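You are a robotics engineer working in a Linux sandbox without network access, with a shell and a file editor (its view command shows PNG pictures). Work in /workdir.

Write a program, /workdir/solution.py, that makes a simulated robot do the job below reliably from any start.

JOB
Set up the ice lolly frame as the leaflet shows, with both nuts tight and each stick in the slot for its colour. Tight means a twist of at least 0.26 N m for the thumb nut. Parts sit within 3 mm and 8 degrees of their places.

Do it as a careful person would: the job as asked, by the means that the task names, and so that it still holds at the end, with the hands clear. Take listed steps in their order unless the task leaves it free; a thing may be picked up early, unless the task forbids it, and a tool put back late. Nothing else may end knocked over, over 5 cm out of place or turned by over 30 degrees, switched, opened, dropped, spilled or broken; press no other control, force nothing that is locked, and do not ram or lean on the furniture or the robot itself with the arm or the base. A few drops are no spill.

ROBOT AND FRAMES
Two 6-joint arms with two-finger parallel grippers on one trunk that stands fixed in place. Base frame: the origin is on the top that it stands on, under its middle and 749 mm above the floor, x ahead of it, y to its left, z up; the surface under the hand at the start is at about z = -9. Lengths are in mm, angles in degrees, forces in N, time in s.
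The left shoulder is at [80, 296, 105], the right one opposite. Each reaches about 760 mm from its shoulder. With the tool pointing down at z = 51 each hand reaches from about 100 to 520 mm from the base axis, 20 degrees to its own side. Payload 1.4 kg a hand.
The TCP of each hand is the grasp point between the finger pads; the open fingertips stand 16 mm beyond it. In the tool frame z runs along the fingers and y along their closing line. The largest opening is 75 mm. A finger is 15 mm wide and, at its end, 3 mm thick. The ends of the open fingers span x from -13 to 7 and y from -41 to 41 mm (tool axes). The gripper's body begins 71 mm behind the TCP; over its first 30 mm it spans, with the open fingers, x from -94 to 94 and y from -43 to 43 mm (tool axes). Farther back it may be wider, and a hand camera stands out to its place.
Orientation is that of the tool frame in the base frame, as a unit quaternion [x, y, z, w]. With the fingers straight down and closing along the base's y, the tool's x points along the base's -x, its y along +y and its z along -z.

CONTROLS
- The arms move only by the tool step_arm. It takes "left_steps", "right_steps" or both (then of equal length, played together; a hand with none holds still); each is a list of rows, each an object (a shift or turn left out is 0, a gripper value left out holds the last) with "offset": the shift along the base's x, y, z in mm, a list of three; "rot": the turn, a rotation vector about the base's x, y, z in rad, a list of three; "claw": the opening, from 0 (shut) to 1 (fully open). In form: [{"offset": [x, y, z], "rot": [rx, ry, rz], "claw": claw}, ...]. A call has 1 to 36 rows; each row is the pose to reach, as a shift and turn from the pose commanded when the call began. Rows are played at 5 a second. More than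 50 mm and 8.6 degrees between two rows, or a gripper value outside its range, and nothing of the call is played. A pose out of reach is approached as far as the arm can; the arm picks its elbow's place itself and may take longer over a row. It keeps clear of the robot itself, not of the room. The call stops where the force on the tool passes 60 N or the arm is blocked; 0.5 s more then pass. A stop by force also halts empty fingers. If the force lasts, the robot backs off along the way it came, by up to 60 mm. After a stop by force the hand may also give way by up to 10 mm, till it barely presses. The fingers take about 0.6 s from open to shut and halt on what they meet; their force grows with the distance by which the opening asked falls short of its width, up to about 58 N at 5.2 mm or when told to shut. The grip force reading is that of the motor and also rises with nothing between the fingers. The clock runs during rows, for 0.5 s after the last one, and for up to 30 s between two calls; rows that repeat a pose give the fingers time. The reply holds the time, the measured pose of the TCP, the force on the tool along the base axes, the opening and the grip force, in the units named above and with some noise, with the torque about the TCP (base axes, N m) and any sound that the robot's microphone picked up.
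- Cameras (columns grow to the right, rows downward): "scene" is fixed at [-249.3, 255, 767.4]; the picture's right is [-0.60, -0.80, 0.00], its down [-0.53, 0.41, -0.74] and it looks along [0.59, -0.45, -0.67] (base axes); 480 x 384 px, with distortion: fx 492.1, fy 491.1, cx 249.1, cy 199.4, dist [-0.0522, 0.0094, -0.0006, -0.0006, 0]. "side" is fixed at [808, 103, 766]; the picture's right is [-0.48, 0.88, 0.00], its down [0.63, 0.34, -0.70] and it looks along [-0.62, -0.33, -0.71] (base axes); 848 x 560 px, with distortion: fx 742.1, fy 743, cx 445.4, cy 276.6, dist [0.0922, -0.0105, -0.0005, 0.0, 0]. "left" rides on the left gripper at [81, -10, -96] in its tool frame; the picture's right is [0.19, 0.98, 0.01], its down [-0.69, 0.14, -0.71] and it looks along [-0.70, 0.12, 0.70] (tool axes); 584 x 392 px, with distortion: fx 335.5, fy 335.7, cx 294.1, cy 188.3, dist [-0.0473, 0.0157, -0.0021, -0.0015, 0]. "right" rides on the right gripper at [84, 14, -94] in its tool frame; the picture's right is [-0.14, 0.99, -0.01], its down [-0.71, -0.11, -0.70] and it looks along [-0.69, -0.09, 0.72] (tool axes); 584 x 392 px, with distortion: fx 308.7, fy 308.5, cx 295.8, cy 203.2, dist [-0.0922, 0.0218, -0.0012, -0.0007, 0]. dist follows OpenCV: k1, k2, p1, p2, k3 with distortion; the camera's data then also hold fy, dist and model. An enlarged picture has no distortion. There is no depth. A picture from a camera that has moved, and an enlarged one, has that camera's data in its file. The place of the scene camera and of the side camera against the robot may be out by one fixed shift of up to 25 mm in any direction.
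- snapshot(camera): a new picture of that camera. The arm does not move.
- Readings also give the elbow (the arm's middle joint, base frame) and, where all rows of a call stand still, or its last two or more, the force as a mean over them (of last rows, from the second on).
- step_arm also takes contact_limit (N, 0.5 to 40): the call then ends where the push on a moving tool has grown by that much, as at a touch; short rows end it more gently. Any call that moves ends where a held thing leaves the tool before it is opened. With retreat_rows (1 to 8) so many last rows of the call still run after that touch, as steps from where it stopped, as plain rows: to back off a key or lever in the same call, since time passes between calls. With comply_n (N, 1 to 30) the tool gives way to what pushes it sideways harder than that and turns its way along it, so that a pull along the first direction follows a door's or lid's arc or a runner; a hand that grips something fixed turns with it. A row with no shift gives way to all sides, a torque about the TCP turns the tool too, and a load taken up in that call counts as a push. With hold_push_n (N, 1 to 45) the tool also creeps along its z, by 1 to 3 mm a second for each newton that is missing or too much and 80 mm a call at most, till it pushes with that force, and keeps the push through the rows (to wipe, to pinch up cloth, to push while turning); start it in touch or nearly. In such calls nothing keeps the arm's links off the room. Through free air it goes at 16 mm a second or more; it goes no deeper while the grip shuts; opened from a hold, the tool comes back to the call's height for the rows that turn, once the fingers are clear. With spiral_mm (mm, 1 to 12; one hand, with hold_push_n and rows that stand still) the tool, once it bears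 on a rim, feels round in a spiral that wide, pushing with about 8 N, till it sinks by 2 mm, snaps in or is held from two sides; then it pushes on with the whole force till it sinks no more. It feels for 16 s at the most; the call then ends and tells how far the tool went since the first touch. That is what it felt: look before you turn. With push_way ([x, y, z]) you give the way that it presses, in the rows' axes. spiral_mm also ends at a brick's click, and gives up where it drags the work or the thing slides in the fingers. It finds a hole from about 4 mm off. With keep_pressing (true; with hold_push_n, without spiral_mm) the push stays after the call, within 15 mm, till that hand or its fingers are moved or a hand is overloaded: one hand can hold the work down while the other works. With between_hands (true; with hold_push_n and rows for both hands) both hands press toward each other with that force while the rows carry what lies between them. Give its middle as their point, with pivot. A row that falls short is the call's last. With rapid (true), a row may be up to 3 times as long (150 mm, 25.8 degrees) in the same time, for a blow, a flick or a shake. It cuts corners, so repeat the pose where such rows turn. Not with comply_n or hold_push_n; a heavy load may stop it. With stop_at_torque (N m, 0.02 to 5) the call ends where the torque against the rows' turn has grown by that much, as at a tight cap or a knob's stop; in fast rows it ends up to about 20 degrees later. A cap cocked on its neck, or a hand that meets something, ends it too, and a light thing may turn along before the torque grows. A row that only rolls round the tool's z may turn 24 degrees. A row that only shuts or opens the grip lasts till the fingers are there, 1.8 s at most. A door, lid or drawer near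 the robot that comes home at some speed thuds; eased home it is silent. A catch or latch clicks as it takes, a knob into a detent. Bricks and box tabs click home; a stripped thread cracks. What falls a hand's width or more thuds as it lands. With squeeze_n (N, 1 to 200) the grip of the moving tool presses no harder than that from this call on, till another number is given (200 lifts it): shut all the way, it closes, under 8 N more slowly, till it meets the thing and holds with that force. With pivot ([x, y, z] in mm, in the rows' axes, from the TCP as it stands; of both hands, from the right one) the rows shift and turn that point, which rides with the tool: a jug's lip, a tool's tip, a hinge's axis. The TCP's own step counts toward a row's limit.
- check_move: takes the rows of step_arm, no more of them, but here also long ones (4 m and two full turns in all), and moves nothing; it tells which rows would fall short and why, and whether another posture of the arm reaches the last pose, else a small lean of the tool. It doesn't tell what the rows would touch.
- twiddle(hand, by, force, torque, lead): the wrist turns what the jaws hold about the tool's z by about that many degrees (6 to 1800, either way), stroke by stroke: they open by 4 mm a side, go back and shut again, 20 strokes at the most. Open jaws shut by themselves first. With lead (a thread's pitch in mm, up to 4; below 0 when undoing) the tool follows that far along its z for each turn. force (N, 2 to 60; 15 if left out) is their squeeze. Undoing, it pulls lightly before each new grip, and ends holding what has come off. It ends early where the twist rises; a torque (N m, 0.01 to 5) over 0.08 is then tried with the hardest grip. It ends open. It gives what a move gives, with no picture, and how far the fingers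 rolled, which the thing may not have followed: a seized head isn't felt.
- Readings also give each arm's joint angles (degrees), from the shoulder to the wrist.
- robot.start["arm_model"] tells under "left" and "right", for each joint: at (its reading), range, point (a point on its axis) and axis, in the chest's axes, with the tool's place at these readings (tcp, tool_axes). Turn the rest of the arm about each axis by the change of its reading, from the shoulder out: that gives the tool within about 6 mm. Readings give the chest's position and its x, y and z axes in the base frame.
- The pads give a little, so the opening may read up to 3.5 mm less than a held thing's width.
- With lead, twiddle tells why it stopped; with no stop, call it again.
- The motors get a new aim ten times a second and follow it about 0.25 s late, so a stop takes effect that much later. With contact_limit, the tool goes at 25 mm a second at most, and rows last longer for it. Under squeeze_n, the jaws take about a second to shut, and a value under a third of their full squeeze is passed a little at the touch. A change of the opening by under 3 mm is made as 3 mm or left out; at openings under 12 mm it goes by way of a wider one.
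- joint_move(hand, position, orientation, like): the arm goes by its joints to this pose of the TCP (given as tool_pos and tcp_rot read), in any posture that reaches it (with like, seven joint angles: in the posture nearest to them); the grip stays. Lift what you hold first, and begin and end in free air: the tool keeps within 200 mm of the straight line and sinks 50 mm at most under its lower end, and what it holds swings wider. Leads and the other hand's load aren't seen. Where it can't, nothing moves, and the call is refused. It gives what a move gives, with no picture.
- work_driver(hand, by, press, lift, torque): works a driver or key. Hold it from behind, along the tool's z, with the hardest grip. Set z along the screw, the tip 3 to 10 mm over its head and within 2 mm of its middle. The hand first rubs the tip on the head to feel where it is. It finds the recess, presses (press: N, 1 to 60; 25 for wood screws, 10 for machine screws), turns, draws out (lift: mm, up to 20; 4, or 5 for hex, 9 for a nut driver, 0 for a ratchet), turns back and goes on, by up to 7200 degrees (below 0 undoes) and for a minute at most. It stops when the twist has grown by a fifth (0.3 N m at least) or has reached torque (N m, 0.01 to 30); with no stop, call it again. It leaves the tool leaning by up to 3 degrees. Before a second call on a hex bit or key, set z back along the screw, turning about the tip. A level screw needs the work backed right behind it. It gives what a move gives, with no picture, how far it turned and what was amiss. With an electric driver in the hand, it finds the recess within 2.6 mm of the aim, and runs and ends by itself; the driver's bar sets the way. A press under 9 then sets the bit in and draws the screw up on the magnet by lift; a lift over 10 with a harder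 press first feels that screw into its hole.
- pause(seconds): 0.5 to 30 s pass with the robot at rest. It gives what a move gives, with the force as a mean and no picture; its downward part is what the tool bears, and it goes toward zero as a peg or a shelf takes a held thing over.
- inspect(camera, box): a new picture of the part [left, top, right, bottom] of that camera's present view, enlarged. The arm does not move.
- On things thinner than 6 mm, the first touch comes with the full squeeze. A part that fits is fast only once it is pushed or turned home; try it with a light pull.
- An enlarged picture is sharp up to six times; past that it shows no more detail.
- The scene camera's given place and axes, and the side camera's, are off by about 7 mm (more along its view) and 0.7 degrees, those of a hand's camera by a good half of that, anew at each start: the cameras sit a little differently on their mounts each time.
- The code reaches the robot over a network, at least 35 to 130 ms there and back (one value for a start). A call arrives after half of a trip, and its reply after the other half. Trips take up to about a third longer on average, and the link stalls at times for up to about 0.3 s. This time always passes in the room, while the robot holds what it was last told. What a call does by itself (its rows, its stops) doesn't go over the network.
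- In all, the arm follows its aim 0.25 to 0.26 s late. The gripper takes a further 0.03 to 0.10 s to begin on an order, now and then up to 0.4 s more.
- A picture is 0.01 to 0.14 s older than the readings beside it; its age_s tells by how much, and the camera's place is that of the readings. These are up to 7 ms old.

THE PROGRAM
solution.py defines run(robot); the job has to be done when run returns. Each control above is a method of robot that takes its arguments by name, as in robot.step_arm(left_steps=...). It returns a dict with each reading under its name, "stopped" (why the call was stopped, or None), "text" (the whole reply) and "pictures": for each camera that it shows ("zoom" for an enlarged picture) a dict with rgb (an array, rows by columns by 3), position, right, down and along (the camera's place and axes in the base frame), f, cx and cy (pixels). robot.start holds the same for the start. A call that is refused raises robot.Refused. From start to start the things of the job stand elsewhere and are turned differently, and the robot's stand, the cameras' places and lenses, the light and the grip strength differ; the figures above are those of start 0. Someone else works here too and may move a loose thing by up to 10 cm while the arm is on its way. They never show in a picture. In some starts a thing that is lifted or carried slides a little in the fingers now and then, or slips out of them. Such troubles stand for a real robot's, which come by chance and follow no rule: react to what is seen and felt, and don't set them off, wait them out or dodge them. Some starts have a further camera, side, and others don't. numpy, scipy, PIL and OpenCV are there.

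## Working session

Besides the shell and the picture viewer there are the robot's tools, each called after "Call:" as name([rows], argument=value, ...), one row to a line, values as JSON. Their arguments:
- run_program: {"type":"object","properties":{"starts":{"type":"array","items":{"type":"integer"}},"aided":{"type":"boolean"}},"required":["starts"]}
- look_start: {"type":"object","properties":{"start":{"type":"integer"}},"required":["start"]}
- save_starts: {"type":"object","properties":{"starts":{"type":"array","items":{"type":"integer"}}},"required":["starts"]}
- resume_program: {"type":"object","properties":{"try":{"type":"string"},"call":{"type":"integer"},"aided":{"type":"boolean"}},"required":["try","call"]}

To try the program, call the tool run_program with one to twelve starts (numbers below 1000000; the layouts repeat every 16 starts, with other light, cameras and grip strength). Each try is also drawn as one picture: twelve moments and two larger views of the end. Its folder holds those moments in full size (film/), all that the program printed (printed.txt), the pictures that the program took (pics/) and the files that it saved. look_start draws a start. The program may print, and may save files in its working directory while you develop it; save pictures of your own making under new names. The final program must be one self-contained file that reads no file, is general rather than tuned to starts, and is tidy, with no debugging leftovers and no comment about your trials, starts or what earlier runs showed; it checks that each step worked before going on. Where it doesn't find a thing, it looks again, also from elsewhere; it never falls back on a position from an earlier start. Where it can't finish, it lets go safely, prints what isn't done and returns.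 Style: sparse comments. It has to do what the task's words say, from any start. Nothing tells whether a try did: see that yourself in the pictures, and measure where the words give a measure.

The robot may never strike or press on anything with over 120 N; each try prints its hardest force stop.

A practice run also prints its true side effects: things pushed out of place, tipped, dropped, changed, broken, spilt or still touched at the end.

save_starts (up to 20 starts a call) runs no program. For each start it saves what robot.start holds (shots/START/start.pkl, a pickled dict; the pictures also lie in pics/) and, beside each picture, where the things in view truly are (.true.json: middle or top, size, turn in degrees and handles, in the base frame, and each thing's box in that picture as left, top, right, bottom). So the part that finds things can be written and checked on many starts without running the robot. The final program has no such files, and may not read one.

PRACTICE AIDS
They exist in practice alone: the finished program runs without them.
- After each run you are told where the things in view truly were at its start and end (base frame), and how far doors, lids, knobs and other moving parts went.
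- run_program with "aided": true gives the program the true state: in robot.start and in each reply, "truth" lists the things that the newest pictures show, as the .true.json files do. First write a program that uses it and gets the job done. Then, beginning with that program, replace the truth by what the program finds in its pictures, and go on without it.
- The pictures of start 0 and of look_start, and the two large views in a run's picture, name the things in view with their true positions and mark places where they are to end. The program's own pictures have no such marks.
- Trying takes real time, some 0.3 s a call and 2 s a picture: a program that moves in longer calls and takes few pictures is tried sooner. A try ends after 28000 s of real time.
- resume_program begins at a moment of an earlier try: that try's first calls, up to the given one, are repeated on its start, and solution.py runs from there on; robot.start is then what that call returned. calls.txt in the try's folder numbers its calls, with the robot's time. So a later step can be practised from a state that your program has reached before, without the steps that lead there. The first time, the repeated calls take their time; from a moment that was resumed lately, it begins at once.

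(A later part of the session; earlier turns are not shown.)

```bash
cd /workdir && cat src/c_vision.py src/d_motion.py
```

```text
# ---------------------------------------------------------------- vision

class View:
    """A picture of a hand camera, with the state of its arm."""

    def __init__(self, picture, arm):
        self.rgb, self.f, self.centre = picture["rgb"], picture["f"], np.array([picture["cx"], picture["cy"]])
        self.size = np.array(self.rgb.shape[1::-1])
        self.arm, self.play, self.hand = arm, arm.play, hand_solids(arm.width)
        self.q = arm.solve(picture_pose(picture) @ inv(arm.mount), arm.q, arm.chain)[0]
        self.pose = arm.true_chain(self.q, self.play)[0] @ arm.eye()

    def project(self, points):
        local = carry(inv(self.pose), points)
        depth = np.maximum(local[..., 2], 1)
        return local[..., :2] / depth[..., None] * self.f + self.centre, depth

    def inside(self, pixels, border=3):
        return ((pixels > border) & (pixels < self.size - 1 - border)).all(-1)

    def rays(self, pixels):
        return np.c_[(pixels - self.centre) / self.f, np.ones(len(pixels))]

    def on_level(self, pixels, z):
        rays = self.rays(pixels) @ self.pose[:3, :3].T
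        return self.pose[:3, 3] + rays * (z - self.pose[2, 3]) / np.minimum(rays[:, 2:], -0.01)

    def at(self, image, pixels):
        x, y = np.moveaxis(np.clip(pixels + 0.5, 0, self.size - 1).astype(int), -1, 0)
        return image[y, x]

    def behind_hand(self, points):
        eye = self.arm.eye()
        local = carry(eye @ inv(self.pose), points)
        return np.any([solid.hides(eye[:3, 3], local, 1.2 if self.arm.calibrated else 4) for solid in self.hand], 0)

    @cached_property
    def clear(self):
        """Where the picture shows the room and not the hand."""
        grid = np.stack(np.meshgrid(*(np.arange(2, n, 5) for n in self.size)), -1)
        hidden = self.behind_hand(carry(self.pose, 400 * self.rays(grid.reshape(-1, 2))))
        return cv2.resize(np.uint8(hidden.reshape(grid.shape[:2])), tuple(self.size.tolist())) == 0

    @property
    def smooth(self):
        return cv2.GaussianBlur(self.rgb.astype(np.float32), (0, 0), 0.9)

    @cached_property
    def paint(self):
        """For each colour, how clearly each pixel has it."""
        hue, saturation, value = cv2.split(cv2.cvtColor(self.smooth / 255, cv2.COLOR_RGB2HSV))
        strong = np.clip((saturation - 0.35) / 0.2, 0, 1) * (value > 0.1)
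        width = {"red": 18, "yellow": 14, "green": 45, "blue": 30}
        return {name: np.float16(strong * np.clip((width[name] - abs((hue - h + 180) % 360 - 180)) / 6, 0, 1))
                for name, h in HUES.items()}

    @cached_property
    def edge_distance(self):
        """Distance to the nearest edge in quarter pixels, for each of twelve directions."""
        gx, gy = (cv2.Sobel(self.smooth, cv2.CV_32F, i, 1 - i) for i in (1, 0))
        best = (gx ** 2 + gy ** 2).argmax(2)[..., None]
        gx, gy = (np.take_along_axis(g, best, 2)[..., 0] * 8 for g in (gx, gy))
        noise = max(float(np.percentile(np.hypot(gx, gy), 35)), 20)
        edges = cv2.Canny(gx.astype(np.int16), gy.astype(np.int16), 2.2 * noise, 4 * noise, L2gradient=True) > 0
        along = np.degrees(np.arctan2(gy, gx)) + 90
        masks = (np.uint8(~(edges & (abs((along - a + 90) % 180 - 90) < 19))) for a in range(0, 180, 15))
        return np.array([cv2.convertScaleAbs(cv2.distanceTransform(mask, cv2.DIST_L2, 3), alpha=4) for mask in masks])

    def trace(self, edges, moves=np.eye(4)):
        """Pixels, directions and pixels per mm of edge samples."""
        pixels, depth = self.project(carry(moves, edges[:, :3]))
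        along = self.project(carry(moves, edges[:, :3] + 0.1 * edges[:, 3:6]))[0] - pixels
        return pixels, along / (norm(along, axis=-1, keepdims=True) + 1e-9), self.f / depth

    def agreement(self, edges, reach, moves=np.eye(4)):
        pixels, along, zoom = self.trace(edges, moves)
        x, y = np.moveaxis(np.clip(pixels + 0.5, 0, self.size - 1).astype(int), -1, 0)
        distance = self.edge_distance[np.round(heading(along) / 15).astype(int) % 12, y, x] / 4
        return np.where(self.inside(pixels), 1 - np.minimum(distance / np.hypot(reach, (0.45 + edges[:, 6]) * zoom), 1) ** 2, 0.25)

    def match(self, edges, reach):
        """Finds the picture's edge across each sample: the samples found, their pixels, normals and spreads."""
        pixels, along, zoom = self.trace(edges)
        normals, slack = along[:, ::-1] * (-1, 1), edges[:, 6] * zoom
        steps = np.arange(-12, 12.1, 0.5)
        grid = pixels[:, None] + steps[:, None] * normals[:, None]
        image = self.rgb.astype(np.float32)
        profile = sum(cv2.remap(image, np.float32(grid + shift * along[:, None]), None, cv2.INTER_LINEAR,
                                borderMode=cv2.BORDER_REPLICATE) for shift in (-1.2, 0, 1.2)) / 3
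        slope = norm(gaussian_filter1d(profile, 1.5, axis=1, order=1), axis=2)
        before, peak, after = slope[:, :-2], slope[:, 1:-1], slope[:, 2:]
        near = steps[1:-1] / np.hypot(reach, 1.5 * slack)[:, None]
        merit = np.sqrt(peak) * np.exp(-near ** 2) * ((peak > before) & (peak >= after) & (peak > 1.3) & (abs(near) < 1.3))
        found = np.flatnonzero(merit.max(1) > 0)
        best = merit.argmax(1)[found]
        a, b, c = before[found, best], peak[found, best], after[found, best]
        offset = steps[best + 1] + 0.25 * (a - c) / (a - 2 * b + c)
        return found, pixels[found] + offset[:, None] * normals[found], normals[found], np.hypot(0.25, slack[found])

    def residuals(self, points, pixels, normals, spread, reach=0):
        """Robustly weighted misses of matched points, and their slopes against a shift of each point."""
        now, depth = self.project(points)
        miss = ((now - pixels) * normals).sum(1)
        slope = np.c_[self.f * normals, -((now - self.centre) * normals).sum(1)] / depth[:, None] @ self.pose[:3, :3].T
        weight = 0.4 / spread / np.sqrt(1 + miss ** 2 / (spread ** 2 + (reach / 3) ** 2))
        return miss * weight, slope * weight[:, None]


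def about(origin, points, slope):
    """Slopes against a shift and a turn about the origin."""
    return np.c_[slope, np.radians(np.cross(points - origin, slope))]


class World:
    """What stands on the table, and how it is told from pictures."""

    def __init__(self):
        self.things, self.scale = [], 1.0
        self.random = np.random.default_rng(1)

    def all(self, kind):
        return [thing for thing in self.things if thing.kind == kind]

    def size(self, thing):
        return 1.0 if thing.kind == "leaflet" else self.scale

    def placing(self, thing):
        return thing.pose @ np.diag([self.size(thing)] * 3 + [1])

    def corners(self, thing):
        return carry(self.placing(thing), np.vstack([solid.corners for solid in thing.solids]))

    def middle(self, thing):
        return self.corners(thing).mean(0)

    def rests(self, kind):
        return [frame(rest[:3, 3] * (self.scale - 1)) @ rest for rest, _ in RESTS[kind]]

    def hidden(self, eye, points, things, grow):
        hidden = np.zeros(len(points), bool)
        for thing in things:
            local = carry(inv(self.placing(thing)), np.vstack([eye, points]))
            for solid in thing.solids:
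                hidden |= solid.hides(local[0], local[1:], grow)
        return hidden

    def outline(self, view, thing, alone=False):
        """The edge samples that the view should show of a thing and of what rests on it."""
        parts = [thing] + [t for t in self.things if t.base is thing and not alone]
        return np.vstack([self.own_outline(view, part, self.things) for part in parts])

    def own_outline(self, view, thing, others):
        eye, placing = view.pose[:3, 3], self.placing(thing)
        edges = np.vstack([solid.edges(carry(inv(placing), [eye])[0]) for solid in thing.solids] + thing.marks)
        edges = np.c_[carry(placing, edges[:, :3]), edges[:, 3:6] @ thing.pose[:3, :3].T, edges[:, 6]]
        edges = edges[view.inside(view.project(edges[:, :3])[0])]
        if len(edges):
            edges = edges[~(view.behind_hand(edges[:, :3]) | self.hidden(eye, edges[:, :3], [thing], -0.1))]
            edges = edges[~self.hidden(eye, edges[:, :3], [other for other in others if other is not thing], 0.8)]
        return edges

    def quality(self, views, thing):
        """The share of a thing's outline that the views bear out; None if they hardly show its place."""
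        marks = np.concatenate([view.agreement(self.outline(view, thing), 2) for view in views])
        return marks.mean() if len(marks) >= 20 else None

    def search(self, clouds, pivot, root):
        """The motion, about the pivot and within the spread given by root, that best lays samples on edges."""
        clouds = [(view, self.random.permutation(edges)[:max(50, 170 // len(clouds))]) for view, edges in clouds]

        def moves(z):
            return pivot @ twist(z @ root.T) @ inv(pivot)

        def score(z, reach):
            move = moves(z)
            marks = np.concatenate([view.agreement(edges, reach, move) for view, edges in clouds], -1)
            return marks.mean(-1) - 0.003 * (z ** 2).sum(-1)

        drift = 1000 * np.concatenate([view.trace(edges, moves(np.eye(6) / 1000))[0] - view.trace(edges)[0]
                                       for view, edges in clouds], 1)
        ways, gains, _ = np.linalg.svd(drift.reshape(6, -1) / np.sqrt(drift.shape[1]), full_matrices=False)
        reach = 3.0
        while (count := np.maximum(1, 6 * gains / reach).prod()) > 3000:
            reach *= 1.2
        z = np.vstack([np.zeros(6), 1.3 * self.random.normal(size=(int(100 + 2 * count), 6)) * (gains > reach / 6) @ ways.T])
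        marks = score(z, 1.5 * reach)
        marks[0] = 1
        keep = int(np.clip(count / 20, 6, 60))
        while reach > 0.7:
            z = z[np.argsort(-marks)[:keep]]
            steps = self.random.normal(size=(len(z), 36, 6)) * np.minimum(0.4, 0.45 * reach / (gains + 1e-6)) @ ways.T
            steps[:, 0] = 0
            marks = score(z[:, None] + steps, max(2, 1.2 * reach))
            z, marks = z + steps[np.arange(len(z)), marks.argmax(1)], marks.max(1)
            reach, keep = 0.72 * reach, max(4, int(0.7 * keep))
        return moves(z[marks.argmax()])

    def fit(self, views, thing, spread, pivot=None, alone=False):
        """Moves a thing to where the views show it, within the spread of shifts and turns about the pivot."""
        pivot, prior, spread = thing.pose if pivot is None else pivot, thing.pose, np.array(spread, float)
        clouds = [(view, edges) for view in views if len(edges := self.outline(view, thing)) >= 8]
        if not clouds:
            return 0
        thing.pose = self.search(clouds, pivot, np.diag(spread)) @ prior
        axes = np.kron(np.eye(2), pivot[:3, :3])
        for reach in (3.5, 2.5, 1.5):
            matches = []
            for view, _ in clouds:
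                if len(edges := self.outline(view, thing, alone)):
                    found, *seen = view.match(edges, reach)
                    matches.append((view, carry(inv(thing.pose), edges[found, :3]), seen))
            for _ in range(4):
                x = untwist(inv(pivot) @ thing.pose @ inv(prior) @ pivot)
                curve, pull = np.diag(spread ** -2), x / spread ** 2
                for view, local, seen in matches:
                    points = carry(thing.pose, local)
                    miss, slope = view.residuals(points, *seen, reach)
                    slope = about((pivot @ twist(x))[:3, 3], points, slope) @ axes
                    curve, pull = curve + slope.T @ slope, pull + slope.T @ miss
                thing.pose = pivot @ twist(x - np.linalg.solve(curve, pull)) @ inv(pivot) @ prior
        thing.sd = np.sqrt(np.diag(inv(curve)))  #D
        return self.quality(views, thing) or 0

    def fit_around(self, views, thing, spread):
        """Fits about the thing's middle; where its pattern repeats, also at the neighbouring matches."""
        pitch, fits = 100.6 if thing.kind == "leaflet" else 42 * self.scale, []
        steps = (0, -1, 1, -2, 2) if thing.kind in (*PLATES, "leaflet", "stand") else (0,)
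        for thing.pose in thing.pose @ frame(np.outer(steps, (pitch, 0, 0))):
            pivot = frame(self.middle(thing), (0, 0, heading(thing.pose[:3, 0])))
            fits.append((self.fit(views, thing, spread, pivot), thing.pose))
        quality, thing.pose = max(fits, key=first)
        return quality

    def scan(self, view, kind, places, attitudes):
        """Poses within 30 mm of the places, in any of the attitudes, where the view's edges suggest a part; best first."""
        steps = np.arange(-30, 30, 3)
        moves, found = frame([(x, y, 0) for x in steps for y in steps]), []
        for place in places:
            best = (0, None)
            for pose in frame(place) @ attitudes:
                edges = self.own_outline(view, Thing(kind, pose), [])
                if len(edges) >= 25:
                    marks = view.agreement(self.random.permutation(edges)[:60], 4, moves).mean(1)
                    best = max(best, (marks.max(), moves[marks.argmax()] @ pose), key=first)
            found.append(best)
        return [pose for mark, pose in sorted(found, key=first, reverse=True) if mark > 0.45]

    def spots(self, views, kind, colour, grid):
        """Places on the grid where the views show the dark or coloured patch of a small part, best first."""
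        total, count = np.zeros(grid.shape[:2]), np.zeros(grid.shape[:2])
        if kind == "stick":
            inner, outer = np.array([(0, 0, z) for z in range(46, 104, 5)]), np.array([(0, 0, z) for z in (24, 112, 118)])
        else:
            z, r_in, r_out = (77, 9, 16.5) if kind == "mould" else (13, 9, 24)
            inner, outer = ring(0, z, r_in)[::3, :3], ring(0, z, r_out)[::4, :3]
        for view in views:
            near = view.inside(view.project(grid + self.scale * inner[0])[0])
            if not near.any():
                continue
            pixels, depth = view.project(grid[near][:, None] + self.scale * np.vstack([inner, outer]))
            seen = (view.inside(pixels) & view.at(view.clear, pixels) & (depth < 1.9 * view.f)).all(-1)
            values = view.at(view.paint[colour] if colour else view.smooth.max(2), pixels)
            within, around = values[..., :len(inner)], values[..., len(inner):]
            if colour:
                mark = within.mean(-1) - 0.5 * around.mean(-1)
            else:
                mark = 1 - np.percentile(within, 80, axis=-1) / (np.percentile(around, 25, axis=-1) + 1)
            total[near] += seen * np.maximum(mark, 0)
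            count[near] += seen
        marks = total / (count + 0.7)
        peaks = (marks == maximum_filter(marks, 9)) & (marks > (0.25 if colour else 0.12))
        return grid[peaks][np.argsort(-marks[peaks])]


class Calibration:
    """Fits the errors of one arm, the kit's scale and the places of the things to that arm's pictures."""

    def __init__(self, world, arm, anchored):
        self.world, self.arm, self.anchored = world, arm, anchored
        self.views, self.matches, self.jitter = [], [], np.zeros((0, 6))
        self.covariance = np.diag(SPREAD ** 2)
        self.anchors = {thing: thing.pose for thing in world.things}

    def cameras(self, views, jitter):
        """Camera poses, and their shifts and turns (own axes) against the arm's errors and the joints' jitter."""
        q, play = np.array([view.q for view in views]) + jitter, np.array([view.play for view in views])

        def poses(change):
            errors = self.arm.errors + change[6:]
            return self.arm.true_chain(q + change[:6], play, errors)[0] @ self.arm.eye(errors)

        now = poses(np.zeros(6 + SPREAD.size))
        slopes = 1000 * np.stack([untwist(inv(now) @ poses(change)) for change in np.eye(6 + SPREAD.size) / 1000], -1)
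        return now, slopes[..., 6:], slopes[..., :6]

    def landmarks(self):
        return [thing for thing in self.world.things if thing.kind != "holder" and not thing.base]

    def measure(self, view, reach):
        matches = []
        for thing in self.landmarks():
            edges = self.world.outline(view, thing)
            if len(edges) >= 12 and view.agreement(edges, reach + 1).mean() > 0.4:
                found, *seen = view.match(edges, reach)
                matches.append((thing, carry(inv(self.world.placing(thing)), edges[found, :3]), seen))
        return matches

    def add(self, view):
        """Takes a picture in if the known things are found in it."""
        edges = np.vstack([self.world.outline(view, thing) for thing in self.landmarks()])
        if len(edges) < 60:
            return False
        slope, expected = self.cameras([view], 0)[1][0], view.pose
        loose = 3 if len(self.views) < 3 else 0.7
        root = np.linalg.cholesky(slope @ self.covariance @ slope.T + np.diag([loose] * 3 + [loose / 5] * 3) ** 2)
        move = self.world.search([(view, edges)], view.pose, root)
        view.pose = inv(move) @ view.pose
        edges = np.vstack([self.world.outline(view, thing) for thing in self.landmarks()])
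        note("calib view", len(self.views), len(edges), view.agreement(edges, 3).mean(), untwist(inv(expected) @ view.pose))  #D
        if len(edges) < 60 or view.agreement(edges, 3).mean() < 0.55:
            view.pose = expected
            return False
        self.views.append(view)
        self.jitter = np.vstack([self.jitter, np.zeros(6)])
        self.matches.append(self.measure(view, 3))
        self.adjust((300, 30, 3))
        self.matches[-1] = self.measure(view, 2)
        self.adjust((2, 1))
        return True

    def polish(self):
        self.matches = [self.measure(view, 1.8) for view in self.views]
        self.adjust((1, 0, 0))

    def adjust(self, reaches):
        world, things, n = self.world, self.landmarks(), SPREAD.size
        first_view = n + 1 + 3 * len(things)
        spread = np.r_[SPREAD, 1e-5 if self.anchored else 0.05, np.full(3 * len(things), 0.7 if self.anchored else 20),
                       np.full(self.jitter.size, 0.05)]
        for reach in reaches:
            poses, by_error, by_jitter = self.cameras(self.views, self.jitter)
            strayed = [np.r_[(t.pose - self.anchors[t])[:2, 3], untwist(t.pose @ inv(self.anchors[t]))[5]]
                       if self.anchored else np.zeros(3) for t in things]
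            curve = np.diag(spread ** -2)
            pull = curve @ np.r_[self.arm.errors, 0 if self.anchored else world.scale - 1, np.ravel(strayed), self.jitter.ravel()]
            for i, (view, matches) in enumerate(zip(self.views, self.matches)):
                view.pose = poses[i]
                for thing, local, seen in matches:
                    points, origin = carry(world.placing(thing), local), thing.pose[:3, 3]
                    miss, slope = view.residuals(points, *seen, reach)
                    camera = -about(view.pose[:3, 3], points, slope) @ np.kron(np.eye(2), view.pose[:3, :3])
                    growth = (slope * (points - origin)).sum(1) / world.scale * (thing.kind != "leaflet")
                    rows = np.c_[camera @ by_error[i], growth, about(origin, points, slope)[:, (0, 1, 5)], camera @ by_jitter[i]]
                    at = np.r_[:n + 1, n + 1 + 3 * things.index(thing) + np.arange(3), first_view + 6 * i + np.arange(6)]
                    curve[np.ix_(at, at)] += rows.T @ rows
                    pull[at] += rows.T @ miss
            covariance = inv(curve)
            step = -covariance @ pull
            self.covariance = covariance[:n, :n]
            self.arm.errors = self.arm.errors + step[:n]
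            world.scale += step[n]
            self.jitter = self.jitter + step[first_view:].reshape(-1, 6)
            for thing, (x, y, yaw) in zip(things, step[n + 1:first_view].reshape(-1, 3)):
                origin = thing.pose[:3, 3]
                thing.pose = frame(origin + (x, y, 0), (0, 0, yaw)) @ frame(-origin) @ thing.pose
        for view, pose in zip(self.views, self.cameras(self.views, self.jitter)[0]):
            view.pose = pose


# ---------------------------------------------------------------- free motion

TRUNK = [Round(0, 80, 60), Solid([(x + dx, dy, z) for x, z in ((-10, 80), (-110, 500)) for dx in (-35, 35) for dy in (-30, 30)])]
ARM_FOOT = [block(38, 102, 0, 20), Round(20, 150, 48)]
PARKED = np.array([-50.0, -30, 95, 80, 90, 0])


class Mover:
    """Moves the arms clear of the things, the robot and each other."""

    def __init__(self, world, arms):
        self.world, self.arms = world, arms
        self.postures = world.random.uniform((-115, -45, 35, 25, 35, -112), (115, 55, 150, 85, 145, 112), (9000, 6))
        self.visited, self.blanks = {arm: [arm.q] for arm in arms}, {}

    def balls(self, arm, width):
        balls = hand_balls(width, arm.mount[:3, 3])
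        if thing := arm.held:
            points = np.vstack([part for solid in thing.solids for part in (solid.corners[::2], solid.fixed[::3, :3])])
            balls = np.vstack([balls, np.c_[carry(thing.seat, points * self.world.scale), np.zeros(len(points))]])
        return balls

    def clearance(self, arm, q, balls, ignore=()):
        """For each posture, the least distance from the balls to anything but the table."""
        tools, _, joints = arm.true_chain(q)
        points, radii = carry(tools, balls[:, :3]), np.tile(balls[:, 3], (len(q), 1))
        gaps = np.full(radii.shape, 30.0)
        bodies = [(self.world.placing(t), t.solids) for t in self.world.things if t is not arm.held and t not in ignore]
        bodies += [(np.eye(4), TRUNK)] + [(frame((*a.points[0, :2], 0)), ARM_FOOT) for a in self.arms]
        for placing, solids in bodies:
            corners = carry(placing, np.vstack([solid.corners for solid in solids]))
            near = np.maximum(corners.min(0) - points, points - corners.max(0)).max(-1) < radii + 30
            local = carry(inv(placing), points[near])
            gaps[near] = np.minimum(gaps[near], np.min([solid.distance(local) for solid in solids], 0) - radii[near])
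        gaps = gaps.min(1)
        other = next(a for a in self.arms if a is not arm)
        tool, _, bends = other.true_chain(other.q)
        limbs = [(joints[:, 1:2], joints[:, 2:3], 38), (bends[1], bends[2], 60), (bends[2], bends[3], 70),
                 (bends[3], tool[:3, 3], 110)]
        for a, b, radius in limbs:
            part = np.clip(((points - a) * (b - a)).sum(-1, keepdims=True) / ((b - a) ** 2).sum(-1, keepdims=True), 0, 1)
            gaps = np.minimum(gaps, (norm(points - a - part * (b - a), axis=-1) - radius - radii).min(1))
        return gaps

    def headroom(self, arm, q, balls):
        """Height of the lowest ball, and the distance kept from the row of leaning leaflets."""
        points = carry(arm.true_chain(q)[0], balls[:, :3])
        leaflets = self.world.all("leaflet")
        local = carry(inv(leaflets[0].pose if leaflets else frame((320, 0, 0), (0, 0, -90))), points)
        beside = np.clip(abs(local[..., 0]) - 300, 0, 80) * bool(leaflets)
        ahead = 0.5 * local[..., 2] - 0.87 * (local[..., 1] + beside)
        return (points[..., 2] - balls[:, 3]).min(-1), (ahead - balls[:, 3]).min(-1)

    def lookouts(self, arm):
        """Postures that are well above everything."""
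        height, ahead = self.headroom(arm, self.postures, self.balls(arm, arm.width)[::-3])
        return self.postures[(height > (150 if arm.calibrated else 170)) & (ahead > 20)]

    def route(self, arm, goal, width):
        balls = self.balls(arm, max(arm.width, width or 0))
        ends = np.array([arm.aim, goal])
        wanted = np.minimum((14, 120, 10), np.min([self.clearance(arm, ends, balls), *self.headroom(arm, ends, balls)], 1) - 2)

        def free(a, b):
            path = arm.sweep(a, b, 10, 3)
            return (np.min([self.clearance(arm, path, balls), *self.headroom(arm, path, balls)], 1) > wanted).all()

        if free(*ends):
            return [goal]
        for spread in (8, 16, 30):
            shifts = self.world.random.normal(size=(40, 6)) * spread * (0.3, 1, 1, 1, 1, 0.6) + spread * np.array([0, -1, 0, -1, 0, 0])
            for shift in shifts[np.argsort(norm(shifts, axis=1))]:
                for stops in (ends.mean(0)[None] + shift, ends + shift):
                    stops = [ends[0], *np.clip(stops, arm.limits[0] + 2, arm.limits[1] - 2), goal]
                    if all(free(a, b) for a, b in zip(stops, stops[1:])):
                        return stops[1:]
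        raise Trouble(f"no free way for the {arm.side} arm")

    def travel(self, arm, goal, width=None):
        stops = [arm.aim, *self.route(arm, goal, width)]
        pace = (22, 5.5) if arm.held else (32, 7.5)
        path = np.vstack([arm.aim] + [arm.sweep(a, b, *pace) for a, b in zip(stops, stops[1:])])
        eased = np.vstack([0.7 * path[0] + 0.3 * path[1], path[1:-1], 0.3 * path[-2] + 0.7 * goal, goal])
        arm.run(eased, width)
        if abs(arm.q - goal).max() > 4:
            note("short", arm.q, goal, arm.reply["text"][:200])  #D
            arm.aim = arm.q.copy()
            raise Trouble(f"the {arm.side} arm fell short")

    def draw_back(self, arm):
        """Lifts the hand and draws it toward its own shoulder."""
        folded = np.array([arm.q[0], -20, 95, 72, 90, arm.q[5]])
        arm.run(arm.sweep(arm.aim, folded, 20), 0)
        self.blanks[arm] = arm.look()

    def park(self, arm):
        if abs(arm.aim - PARKED).max() > 1:
            self.travel(arm, PARKED)

    def make_way(self, arm):
        self.park(next(a for a in self.arms if a is not arm))

    def vantage(self, arm, points, weights=1.0, novelty=0.3):
        """Goes where the camera shows most of the points, from a new side if it can, and looks."""
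        postures, blank = self.lookouts(arm), self.blanks[arm]
        some = self.world.random.permutation(len(points))[:150]
        points, weights = points[some], np.broadcast_to(weights, len(points))[some]
        cameras = arm.true_chain(postures)[0] @ arm.eye()
        local = carry(inv(cameras), points)
        pixels, distance = blank.project(carry(blank.pose, local))[0], norm(local, axis=-1)
        seen = blank.inside(pixels, 12) & blank.at(blank.clear, pixels)
        steep = (cameras[:, None, 2, 3] - points[:, 2]) / distance
        worth = seen * np.minimum(1, 380 / distance) ** 2 * np.minimum(1, steep / 0.65) ** 2
        apart = norm((postures[:, None] - self.visited[arm]) / (40, 30, 30, 20, 25, 60), axis=-1)
        marks = worth @ weights / max((worth @ weights).max(), 1e-6) + novelty * np.minimum(apart.min(1) / 3, 1)
        marks -= abs(postures - arm.q).max(1) / 1500 + (apart.min(1) < 0.3)
        best = postures[np.argsort(-marks)[:60]]
        best = best[self.clearance(arm, best, self.balls(arm, arm.width)) > 25]
        if not len(best):
            raise Trouble(f"the {arm.side} arm has nowhere to look from")
        self.visited[arm].append(best[0])
        self.travel(arm, best[0], None if arm.held else 0)
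        return arm.look()
```

```bash
cd /workdir && cat src/e_survey.py
```

```text
# ---------------------------------------------------------------- finding the parts

KIT = [("mould", None, 6), ("nut", None, 2)] + [("stick", colour, 2) for colour in COLOURS]


def on_table(shift, yaw, height=0.01):
    return (*np.broadcast_to(shift, 2), height, 0.01, 0.01, yaw)


def level(thing):
    """Stands a thing squarely on the table if it nearly is; tells whether it is."""
    if flat := lean(thing.pose) < (3 if thing.kind in ("mould", "nut") else 1.5) and thing.pose[2, 3] < 3:
        thing.pose = frame(thing.pose[:3, 3] * (1, 1, 0), (0, 0, heading(thing.pose[:3, 0])))
    return flat


def table_grid(centre, radius, step):
    steps = np.arange(-radius, radius + 1, step)
    return np.stack(np.meshgrid(centre[0] + steps, centre[1] + steps, 0), -1)[:, :, 0]


class Survey:
    def __init__(self, world, mover):
        self.world, self.mover = world, mover

    def forget(self):
        self.world.things, self.world.scale = [], 1.0
        for arm in self.mover.arms:
            arm.errors, arm.calibrated = 0 * SPREAD, False

    def blue_bar(self, view):
        """Pose and length of the longest blue bar on the table."""
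        mask = np.uint8((view.paint["blue"] > 0.5) & view.clear)
        bars = [(0, None)]
        for contour in cv2.findContours(mask, cv2.RETR_EXTERNAL, cv2.CHAIN_APPROX_NONE)[0]:
            (x, y), (a, b), angle = cv2.minAreaRect(np.float32(view.on_level(contour[:, 0], 8)[:, :2]))
            if 35 < min(a, b) < 85 and 110 < max(a, b) < 430 and norm(view.pose[:2, 3] - (x, y)) < 420 and len(contour) > 150:
                bars.append((max(a, b), frame((x, y, 0), (0, 0, (angle + 90 * (a < b)) % 180 - 180))))
        return max(bars, key=lambda bar: bar[0])

    def find_rack(self):
        """Scans the table for the rack and starts the calibration of the arm that saw it."""
        for spot in [(x, y) for x in (220, 350) for y in (-190, 190, -20, 20, -430, 430)]:
            arm = min(self.mover.arms, key=lambda a: norm(a.points[0, :2] - spot))
            self.mover.make_way(arm)
            points = table_grid(spot, 160, 40).reshape(-1, 3) * (0.5, 1, 1) + (spot[0] / 2, 0, 0)
            for _ in range(3):
                view = self.mover.vantage(arm, points, novelty=0.1)
                length, pose = self.blue_bar(view)
                note("blue bar", length)  #D
                if pose is None:
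                    break
                points = carry(pose, oblong(0, 0, 210, 45, step=30)[:, :3])
                ends = view.project(carry(pose, [(end * (length / 2 + 10), 0, 8) for end in (-1, 1)]))[0]
                shown = view.inside(ends) & view.at(view.clear, ends)
                if length > 200 and shown.any():
                    self.world.things = [Thing("rack", pose @ frame((shown @ (-1, 1) * (length / 2 - 156), 0, 0)))]
                    calibration = Calibration(self.world, arm, anchored=False)
                    if calibration.add(view) and calibration.add(self.mover.vantage(arm, points)):
                        return calibration
                    self.forget()
        raise Trouble("the rack was not found")

    def study(self, calibration, points, count, novelty=0.5):
        for _ in range(2 * count + 5):
            if calibration.add(self.mover.vantage(calibration.arm, points, novelty=novelty)):
                count -= 1
            else:
                points = points + 0.3 * (self.world.things[0].pose[:3, 3] - points.mean(0))
            if count == 0:
                return
        raise Trouble(f"the {calibration.arm.side} arm could not be calibrated")

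    def find_large(self, calibration, kind, guess):
        world = self.world
        for spread in (30, 30, 60, 60, 100, 100):
            thing = Thing(kind, guess)
            views = sorted(calibration.views, key=lambda view: -len(world.outline(view, thing)))[:5]
            world.fit(views[:3], thing, on_table(spread, 4 + spread / 10))
            world.things.append(thing)
            for least in (0.55, 0.55 if kind == "stand" else 0.72):
                quality = world.fit_around(views, thing, on_table((8, 4), 1.5))
                note("large", kind, quality, untwist(thing.pose))  #D
                if quality < least:
                    break
                calibration.polish()
            else:
                return thing
            world.things.remove(thing)
            calibration.polish()
            self.study(calibration, carry(guess, oblong(0, 20, 150 + spread, 30 + spread, step=30)[:, :3]), 1)
        raise Trouble(f"the {kind} was not found")

    def find_round(self, views, kind, grid):
        """Upright moulds or nuts that are not known yet, best first."""
        world, found = self.world, []
        for spot in world.spots(views, kind, None, grid)[:24]:
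            taken = [t for t in world.things + [t for _, t in found] if t.kind in ("mould", "nut")]
            if all(norm(t.pose[:2, 3] - spot[:2]) > 22 for t in taken):
                thing = Thing(kind, frame(spot))
                best = sorted(views, key=lambda v: -len(world.outline(v, thing)) / norm(v.pose[:3, 3] - spot))[:3]
                quality = world.fit(best, thing, on_table(3, 0.01))
                note("round", kind, quality, thing.pose[:2, 3]) if quality > 0.45 else 0  #D
                if quality > 0.55:
                    found.append((quality, thing))
        return [thing for _, thing in sorted(found, key=lambda pair: -pair[0])]

    def find_sticks(self, views, grid):
        """The six sticks in a row, with their holder."""
        world = self.world
        spots = [(colour, spot) for colour in COLOURS for spot in world.spots(views, "stick", colour, grid)[:6]]
        for (_, a), (_, b) in product(spots, spots):
            if abs(norm(b - a) / world.scale - 170) > 15:
                continue
            row = [min(spots, key=lambda s: norm(s[1] - place)) for place in np.linspace(a, b, 6)]
            places = np.array([spot for _, spot in row])
            if abs(places - np.linspace(a, b, 6)).max() < 9 and sorted(colour for colour, _ in row) == sorted(COLOURS * 2):
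                holder = Thing("holder", frame(places.mean(0), (0, 0, heading(b - a))))
                sticks = [Thing("stick", frame(spot + (0, 0, 6 * world.scale), (0, 0, heading(b - a) + 90)), colour)
                          for colour, spot in row]
                world.things += [holder, *sticks]
                for stick in sticks:
                    best = sorted(views, key=lambda v: -len(world.outline(v, stick)) / norm((v.pose - stick.pose)[:3, 3]))[:4]
                    quality = world.fit(best, stick, (2.5, 2.5, 0.01, 1, 1, 4))
                    note("stick", stick, quality, untwist(stick.pose))  #D
                return

    def find_small(self, calibration):
        world, stand = self.world, self.world.all("stand")[0]
        grid = table_grid(stand.pose[:3, 3] - (70, 0, 0), 480, 4)
        cells = grid[::10, ::10].reshape(-1, 3)
        along, across, _ = carry(inv(stand.pose), cells).T
        weights = (np.exp(-((abs(along) - 270) / 130) ** 2) + 0.03) * (across < 160) * (cells[:, 0] > 0)
        cells, weights = cells[weights > 0] + (0, 0, 30), weights[weights > 0]
        for look in range(20):
            view = self.mover.vantage(calibration.arm, cells, weights, novelty=0.25)
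            calibration.add(view)
            pixels, depth = view.project(cells)
            weights = weights * np.where(view.inside(pixels, 15) & view.at(view.clear, pixels) & (depth < 520), 0.4, 1)
            if look < 5 or look % 2 == 0:
                continue
            if not world.all("stick"):
                self.find_sticks(calibration.views, grid)
            for kind, _, count in KIT[:2]:
                if missing := count - len(world.all(kind)):
                    world.things += self.find_round(calibration.views, kind, grid)[:missing]
            calibration.polish()
            if len(world.all("mould") + world.all("nut") + world.all("stick")) == 14:
                return
        raise Trouble("not all moulds, nuts and sticks were found")

    def explore(self):
        world = self.world
        calibration = self.find_rack()
        rack = world.things[0]
        self.study(calibration, carry(rack.pose, oblong(0, 0, 190, 45, step=30)[:, :3]), 2, 0.25)
        self.study(calibration, carry(rack.pose, table_grid((0, 100), 150, 30).reshape(-1, 3)), 3)
        leaflet = self.find_large(calibration, "leaflet", rack.pose @ frame((0, 265, 0)))
        stand = self.find_large(calibration, "stand", leaflet.pose @ frame((0, -150, 0)))
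        self.find_large(calibration, "cover", leaflet.pose @ frame((0, -55, 0)))
        self.study(calibration, world.corners(stand)[::4], 4, 0.8)
        calibration.arm.calibrated = True
        self.find_small(calibration)
        return calibration.arm

    def calibrate(self, arm):
        """Calibrates the second arm against the things whose places are known."""
        calibration = Calibration(self.world, arm, anchored=True)
        points = np.vstack([self.world.corners(thing)[::8] for thing in calibration.landmarks() if thing.kind != "leaflet"])
        self.study(calibration, self.world.corners(self.world.all("stand")[0])[::4], 3, 0.2)
        self.study(calibration, points, 8, 1.2)
        calibration.polish()
        arm.calibrated = True

    def close_views(self, arm, thing, count):
        views = []
        for _ in range(count):
            corners = self.world.corners(thing)
            self.mover.vantage(arm, corners[::3], novelty=0.5)
            views.append(arm.look(np.vstack([corners - 10, corners + 10])))
        return views

    def measure_stand(self, arm):
        stand, views = self.world.all("stand")[0], []
        level(stand)
        before = stand.pose  #D
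        for x in (-POST_X, POST_X) * 2:
            end = carry(self.world.placing(stand), list(product((0.6 * x, 1.1 * x), (-34, 34), (0, 60, POST_TOP))))
            self.mover.vantage(arm, end)
            views.append(arm.look(end))
        quality = self.world.fit(views, stand, on_table(3, 1.5))
        note("   measured", quality, untwist(inv(before) @ stand.pose), stand.sd)  #D
        if quality < 0.55:
            self.find_again(arm, stand)

    def perches(self):
        """Places above the table where a fallen part may come to lie."""
        stand, holder = self.world.all("stand")[0], self.world.all("holder")[0]
        kinds = {thing.kind for thing in self.world.things if thing.base is stand}
        tops = [COVER_TOP] if "cover" in kinds else [z for kind, z in (("rack", RACK_Z + 10), ("mould", COVER_Z)) if kind in kinds]
        return np.vstack([carry(self.world.placing(stand), [(x, 0, z) for x in range(-120, 121, 60) for z in (8, *tops)]),
                          carry(self.world.placing(holder), [(x, 0, 36) for x in (-90, -30, 30, 90)])])

    def find_again(self, arm, thing):
        """Looks for a part that was moved or dropped: nearby and as it stood, then farther and lying any way."""
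        world, last, views = self.world, thing.pose, []
        centre, rests = world.middle(thing), world.rests(thing.kind)
        anyhow = np.vstack([spin(np.array(turns)) @ rest for rest, (_, turns) in zip(rests, RESTS[thing.kind])])
        as_before = spin(heading(last[:3, 0]))[None] @ rests[0]
        for radius, attitudes, least in ((120, as_before, 0.75), (120, anyhow, 0.7), (240, anyhow, SEEN), (420, anyhow, SEEN)):
            thing.pose = up(-1000)
            places = np.vstack([table_grid(centre, radius, 60).reshape(-1, 3), self.perches()])
            places, weights = places[(norm(places[:, :2] - centre[:2], axis=1) < radius + 20) & (places[:, 2] >= 0)], 1.0
            guesses = []
            for _ in range(2 + radius // 200):
                view = self.mover.vantage(arm, places, weights)
                pixels, depth = view.project(places)
                seen = view.inside(pixels, -20) & view.at(view.clear, pixels) & (depth < 600)
                views, weights = views + [view], weights * np.where(seen, 0.3, 1)
                guesses += world.scan(view, thing.kind, places[seen | (len(attitudes) == 1)], attitudes)[:5]
            found = []
            for thing.pose in guesses:
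                quality = world.fit(views[-4:], thing, (4, 4, 3, 2, 2, 4), frame(world.middle(thing)))
                if quality > 0.45 and self.is_new(thing):
                    found.append((quality, thing.pose))
            note("again", thing, radius, len(guesses), [round(float(f[0]), 2) for f in found])  #D
            for _, thing.pose in sorted(found, key=first, reverse=True)[:1 + (len(attitudes) > 1)]:
                close = self.close_views(arm, thing, 2) + views[-2:] * (thing.kind in PLATES)
                quality = world.fit_around(close, thing, (3, 3, 3, 4, 4, 4))
                note("   close", quality, untwist(thing.pose))  #D
                truth(thing)  #D
                if quality > least - 0.08 * (thing.kind == "stand") and self.is_new(thing):
                    if level(thing):
                        world.fit(close, thing, on_table(2, 1))
                    return
        thing.pose = last
        raise Hopeless(f"the {thing} was not found again")

    def is_seated(self, views, thing, seat):
        """Tells whether the views show a part in its seat; if so, it counts as part of the stand."""
        stand = self.world.all("stand")[0]
        thing.rest_on(None)
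        thing.pose = place = stand.pose @ seat
        middle = self.world.middle(thing)
        quality = self.world.fit(views, thing, (1.2, 1.2, 1, 0.7, 0.7, 3 * (thing.kind == "stick") + 0.3), frame(middle))
        miss = untwist(frame(-middle) @ thing.pose @ inv(place) @ frame(middle))
        note("   seated", quality, miss)  #D
        truth(thing)  #D
        thing.pose = place
        if seated := quality > SEEN and abs(miss[:3]).max() < 3 and norm(miss[3:]) < 8:
            thing.rest_on(stand)
        return seated

    def is_new(self, thing):
        """Tells whether a find lies in the open and is not a part that is known already."""
        middle = self.world.middle(thing)
        if self.world.hidden(np.array([0, middle[1], 400]), middle[None], self.world.all("leaflet"), 0).any():
            return False
        return all(t is thing or norm(self.world.middle(t) - middle) > 14 for t in self.world.all(thing.kind))

    def read_leaflet(self, arm):
        """The sticks' colours from left to right, out of the leaflet's view from above."""
        plan = self.world.all("leaflet")[0].pose @ PLAN_VIEW
        around = carry(plan, oblong(0, 0, 55, 25, step=20)[:, :3])
        patches = carry(plan, [[(x + dx, dy, 0) for dx in (-3, -1, 1, 3) for dy in (-2, -1, 0, 1, 2)] for x in PLAN_SCALE * PLACES])
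        for _ in range(5):
            self.mover.vantage(arm, around)
            view = arm.look(around)
            votes = np.array([view.at(view.paint[colour], view.project(patches)[0]).mean(1) for colour in COLOURS])
            order = [COLOURS[i] for i in votes.argmax(0)]
            note("leaflet", order, votes.max(0))  #D
            if sorted(order) == sorted(COLOURS * 2) and (votes.max(0) > np.maximum(0.15, 0.75 * votes.sum(0))).all():
                return order
        raise Trouble("the leaflet could not be read")
```

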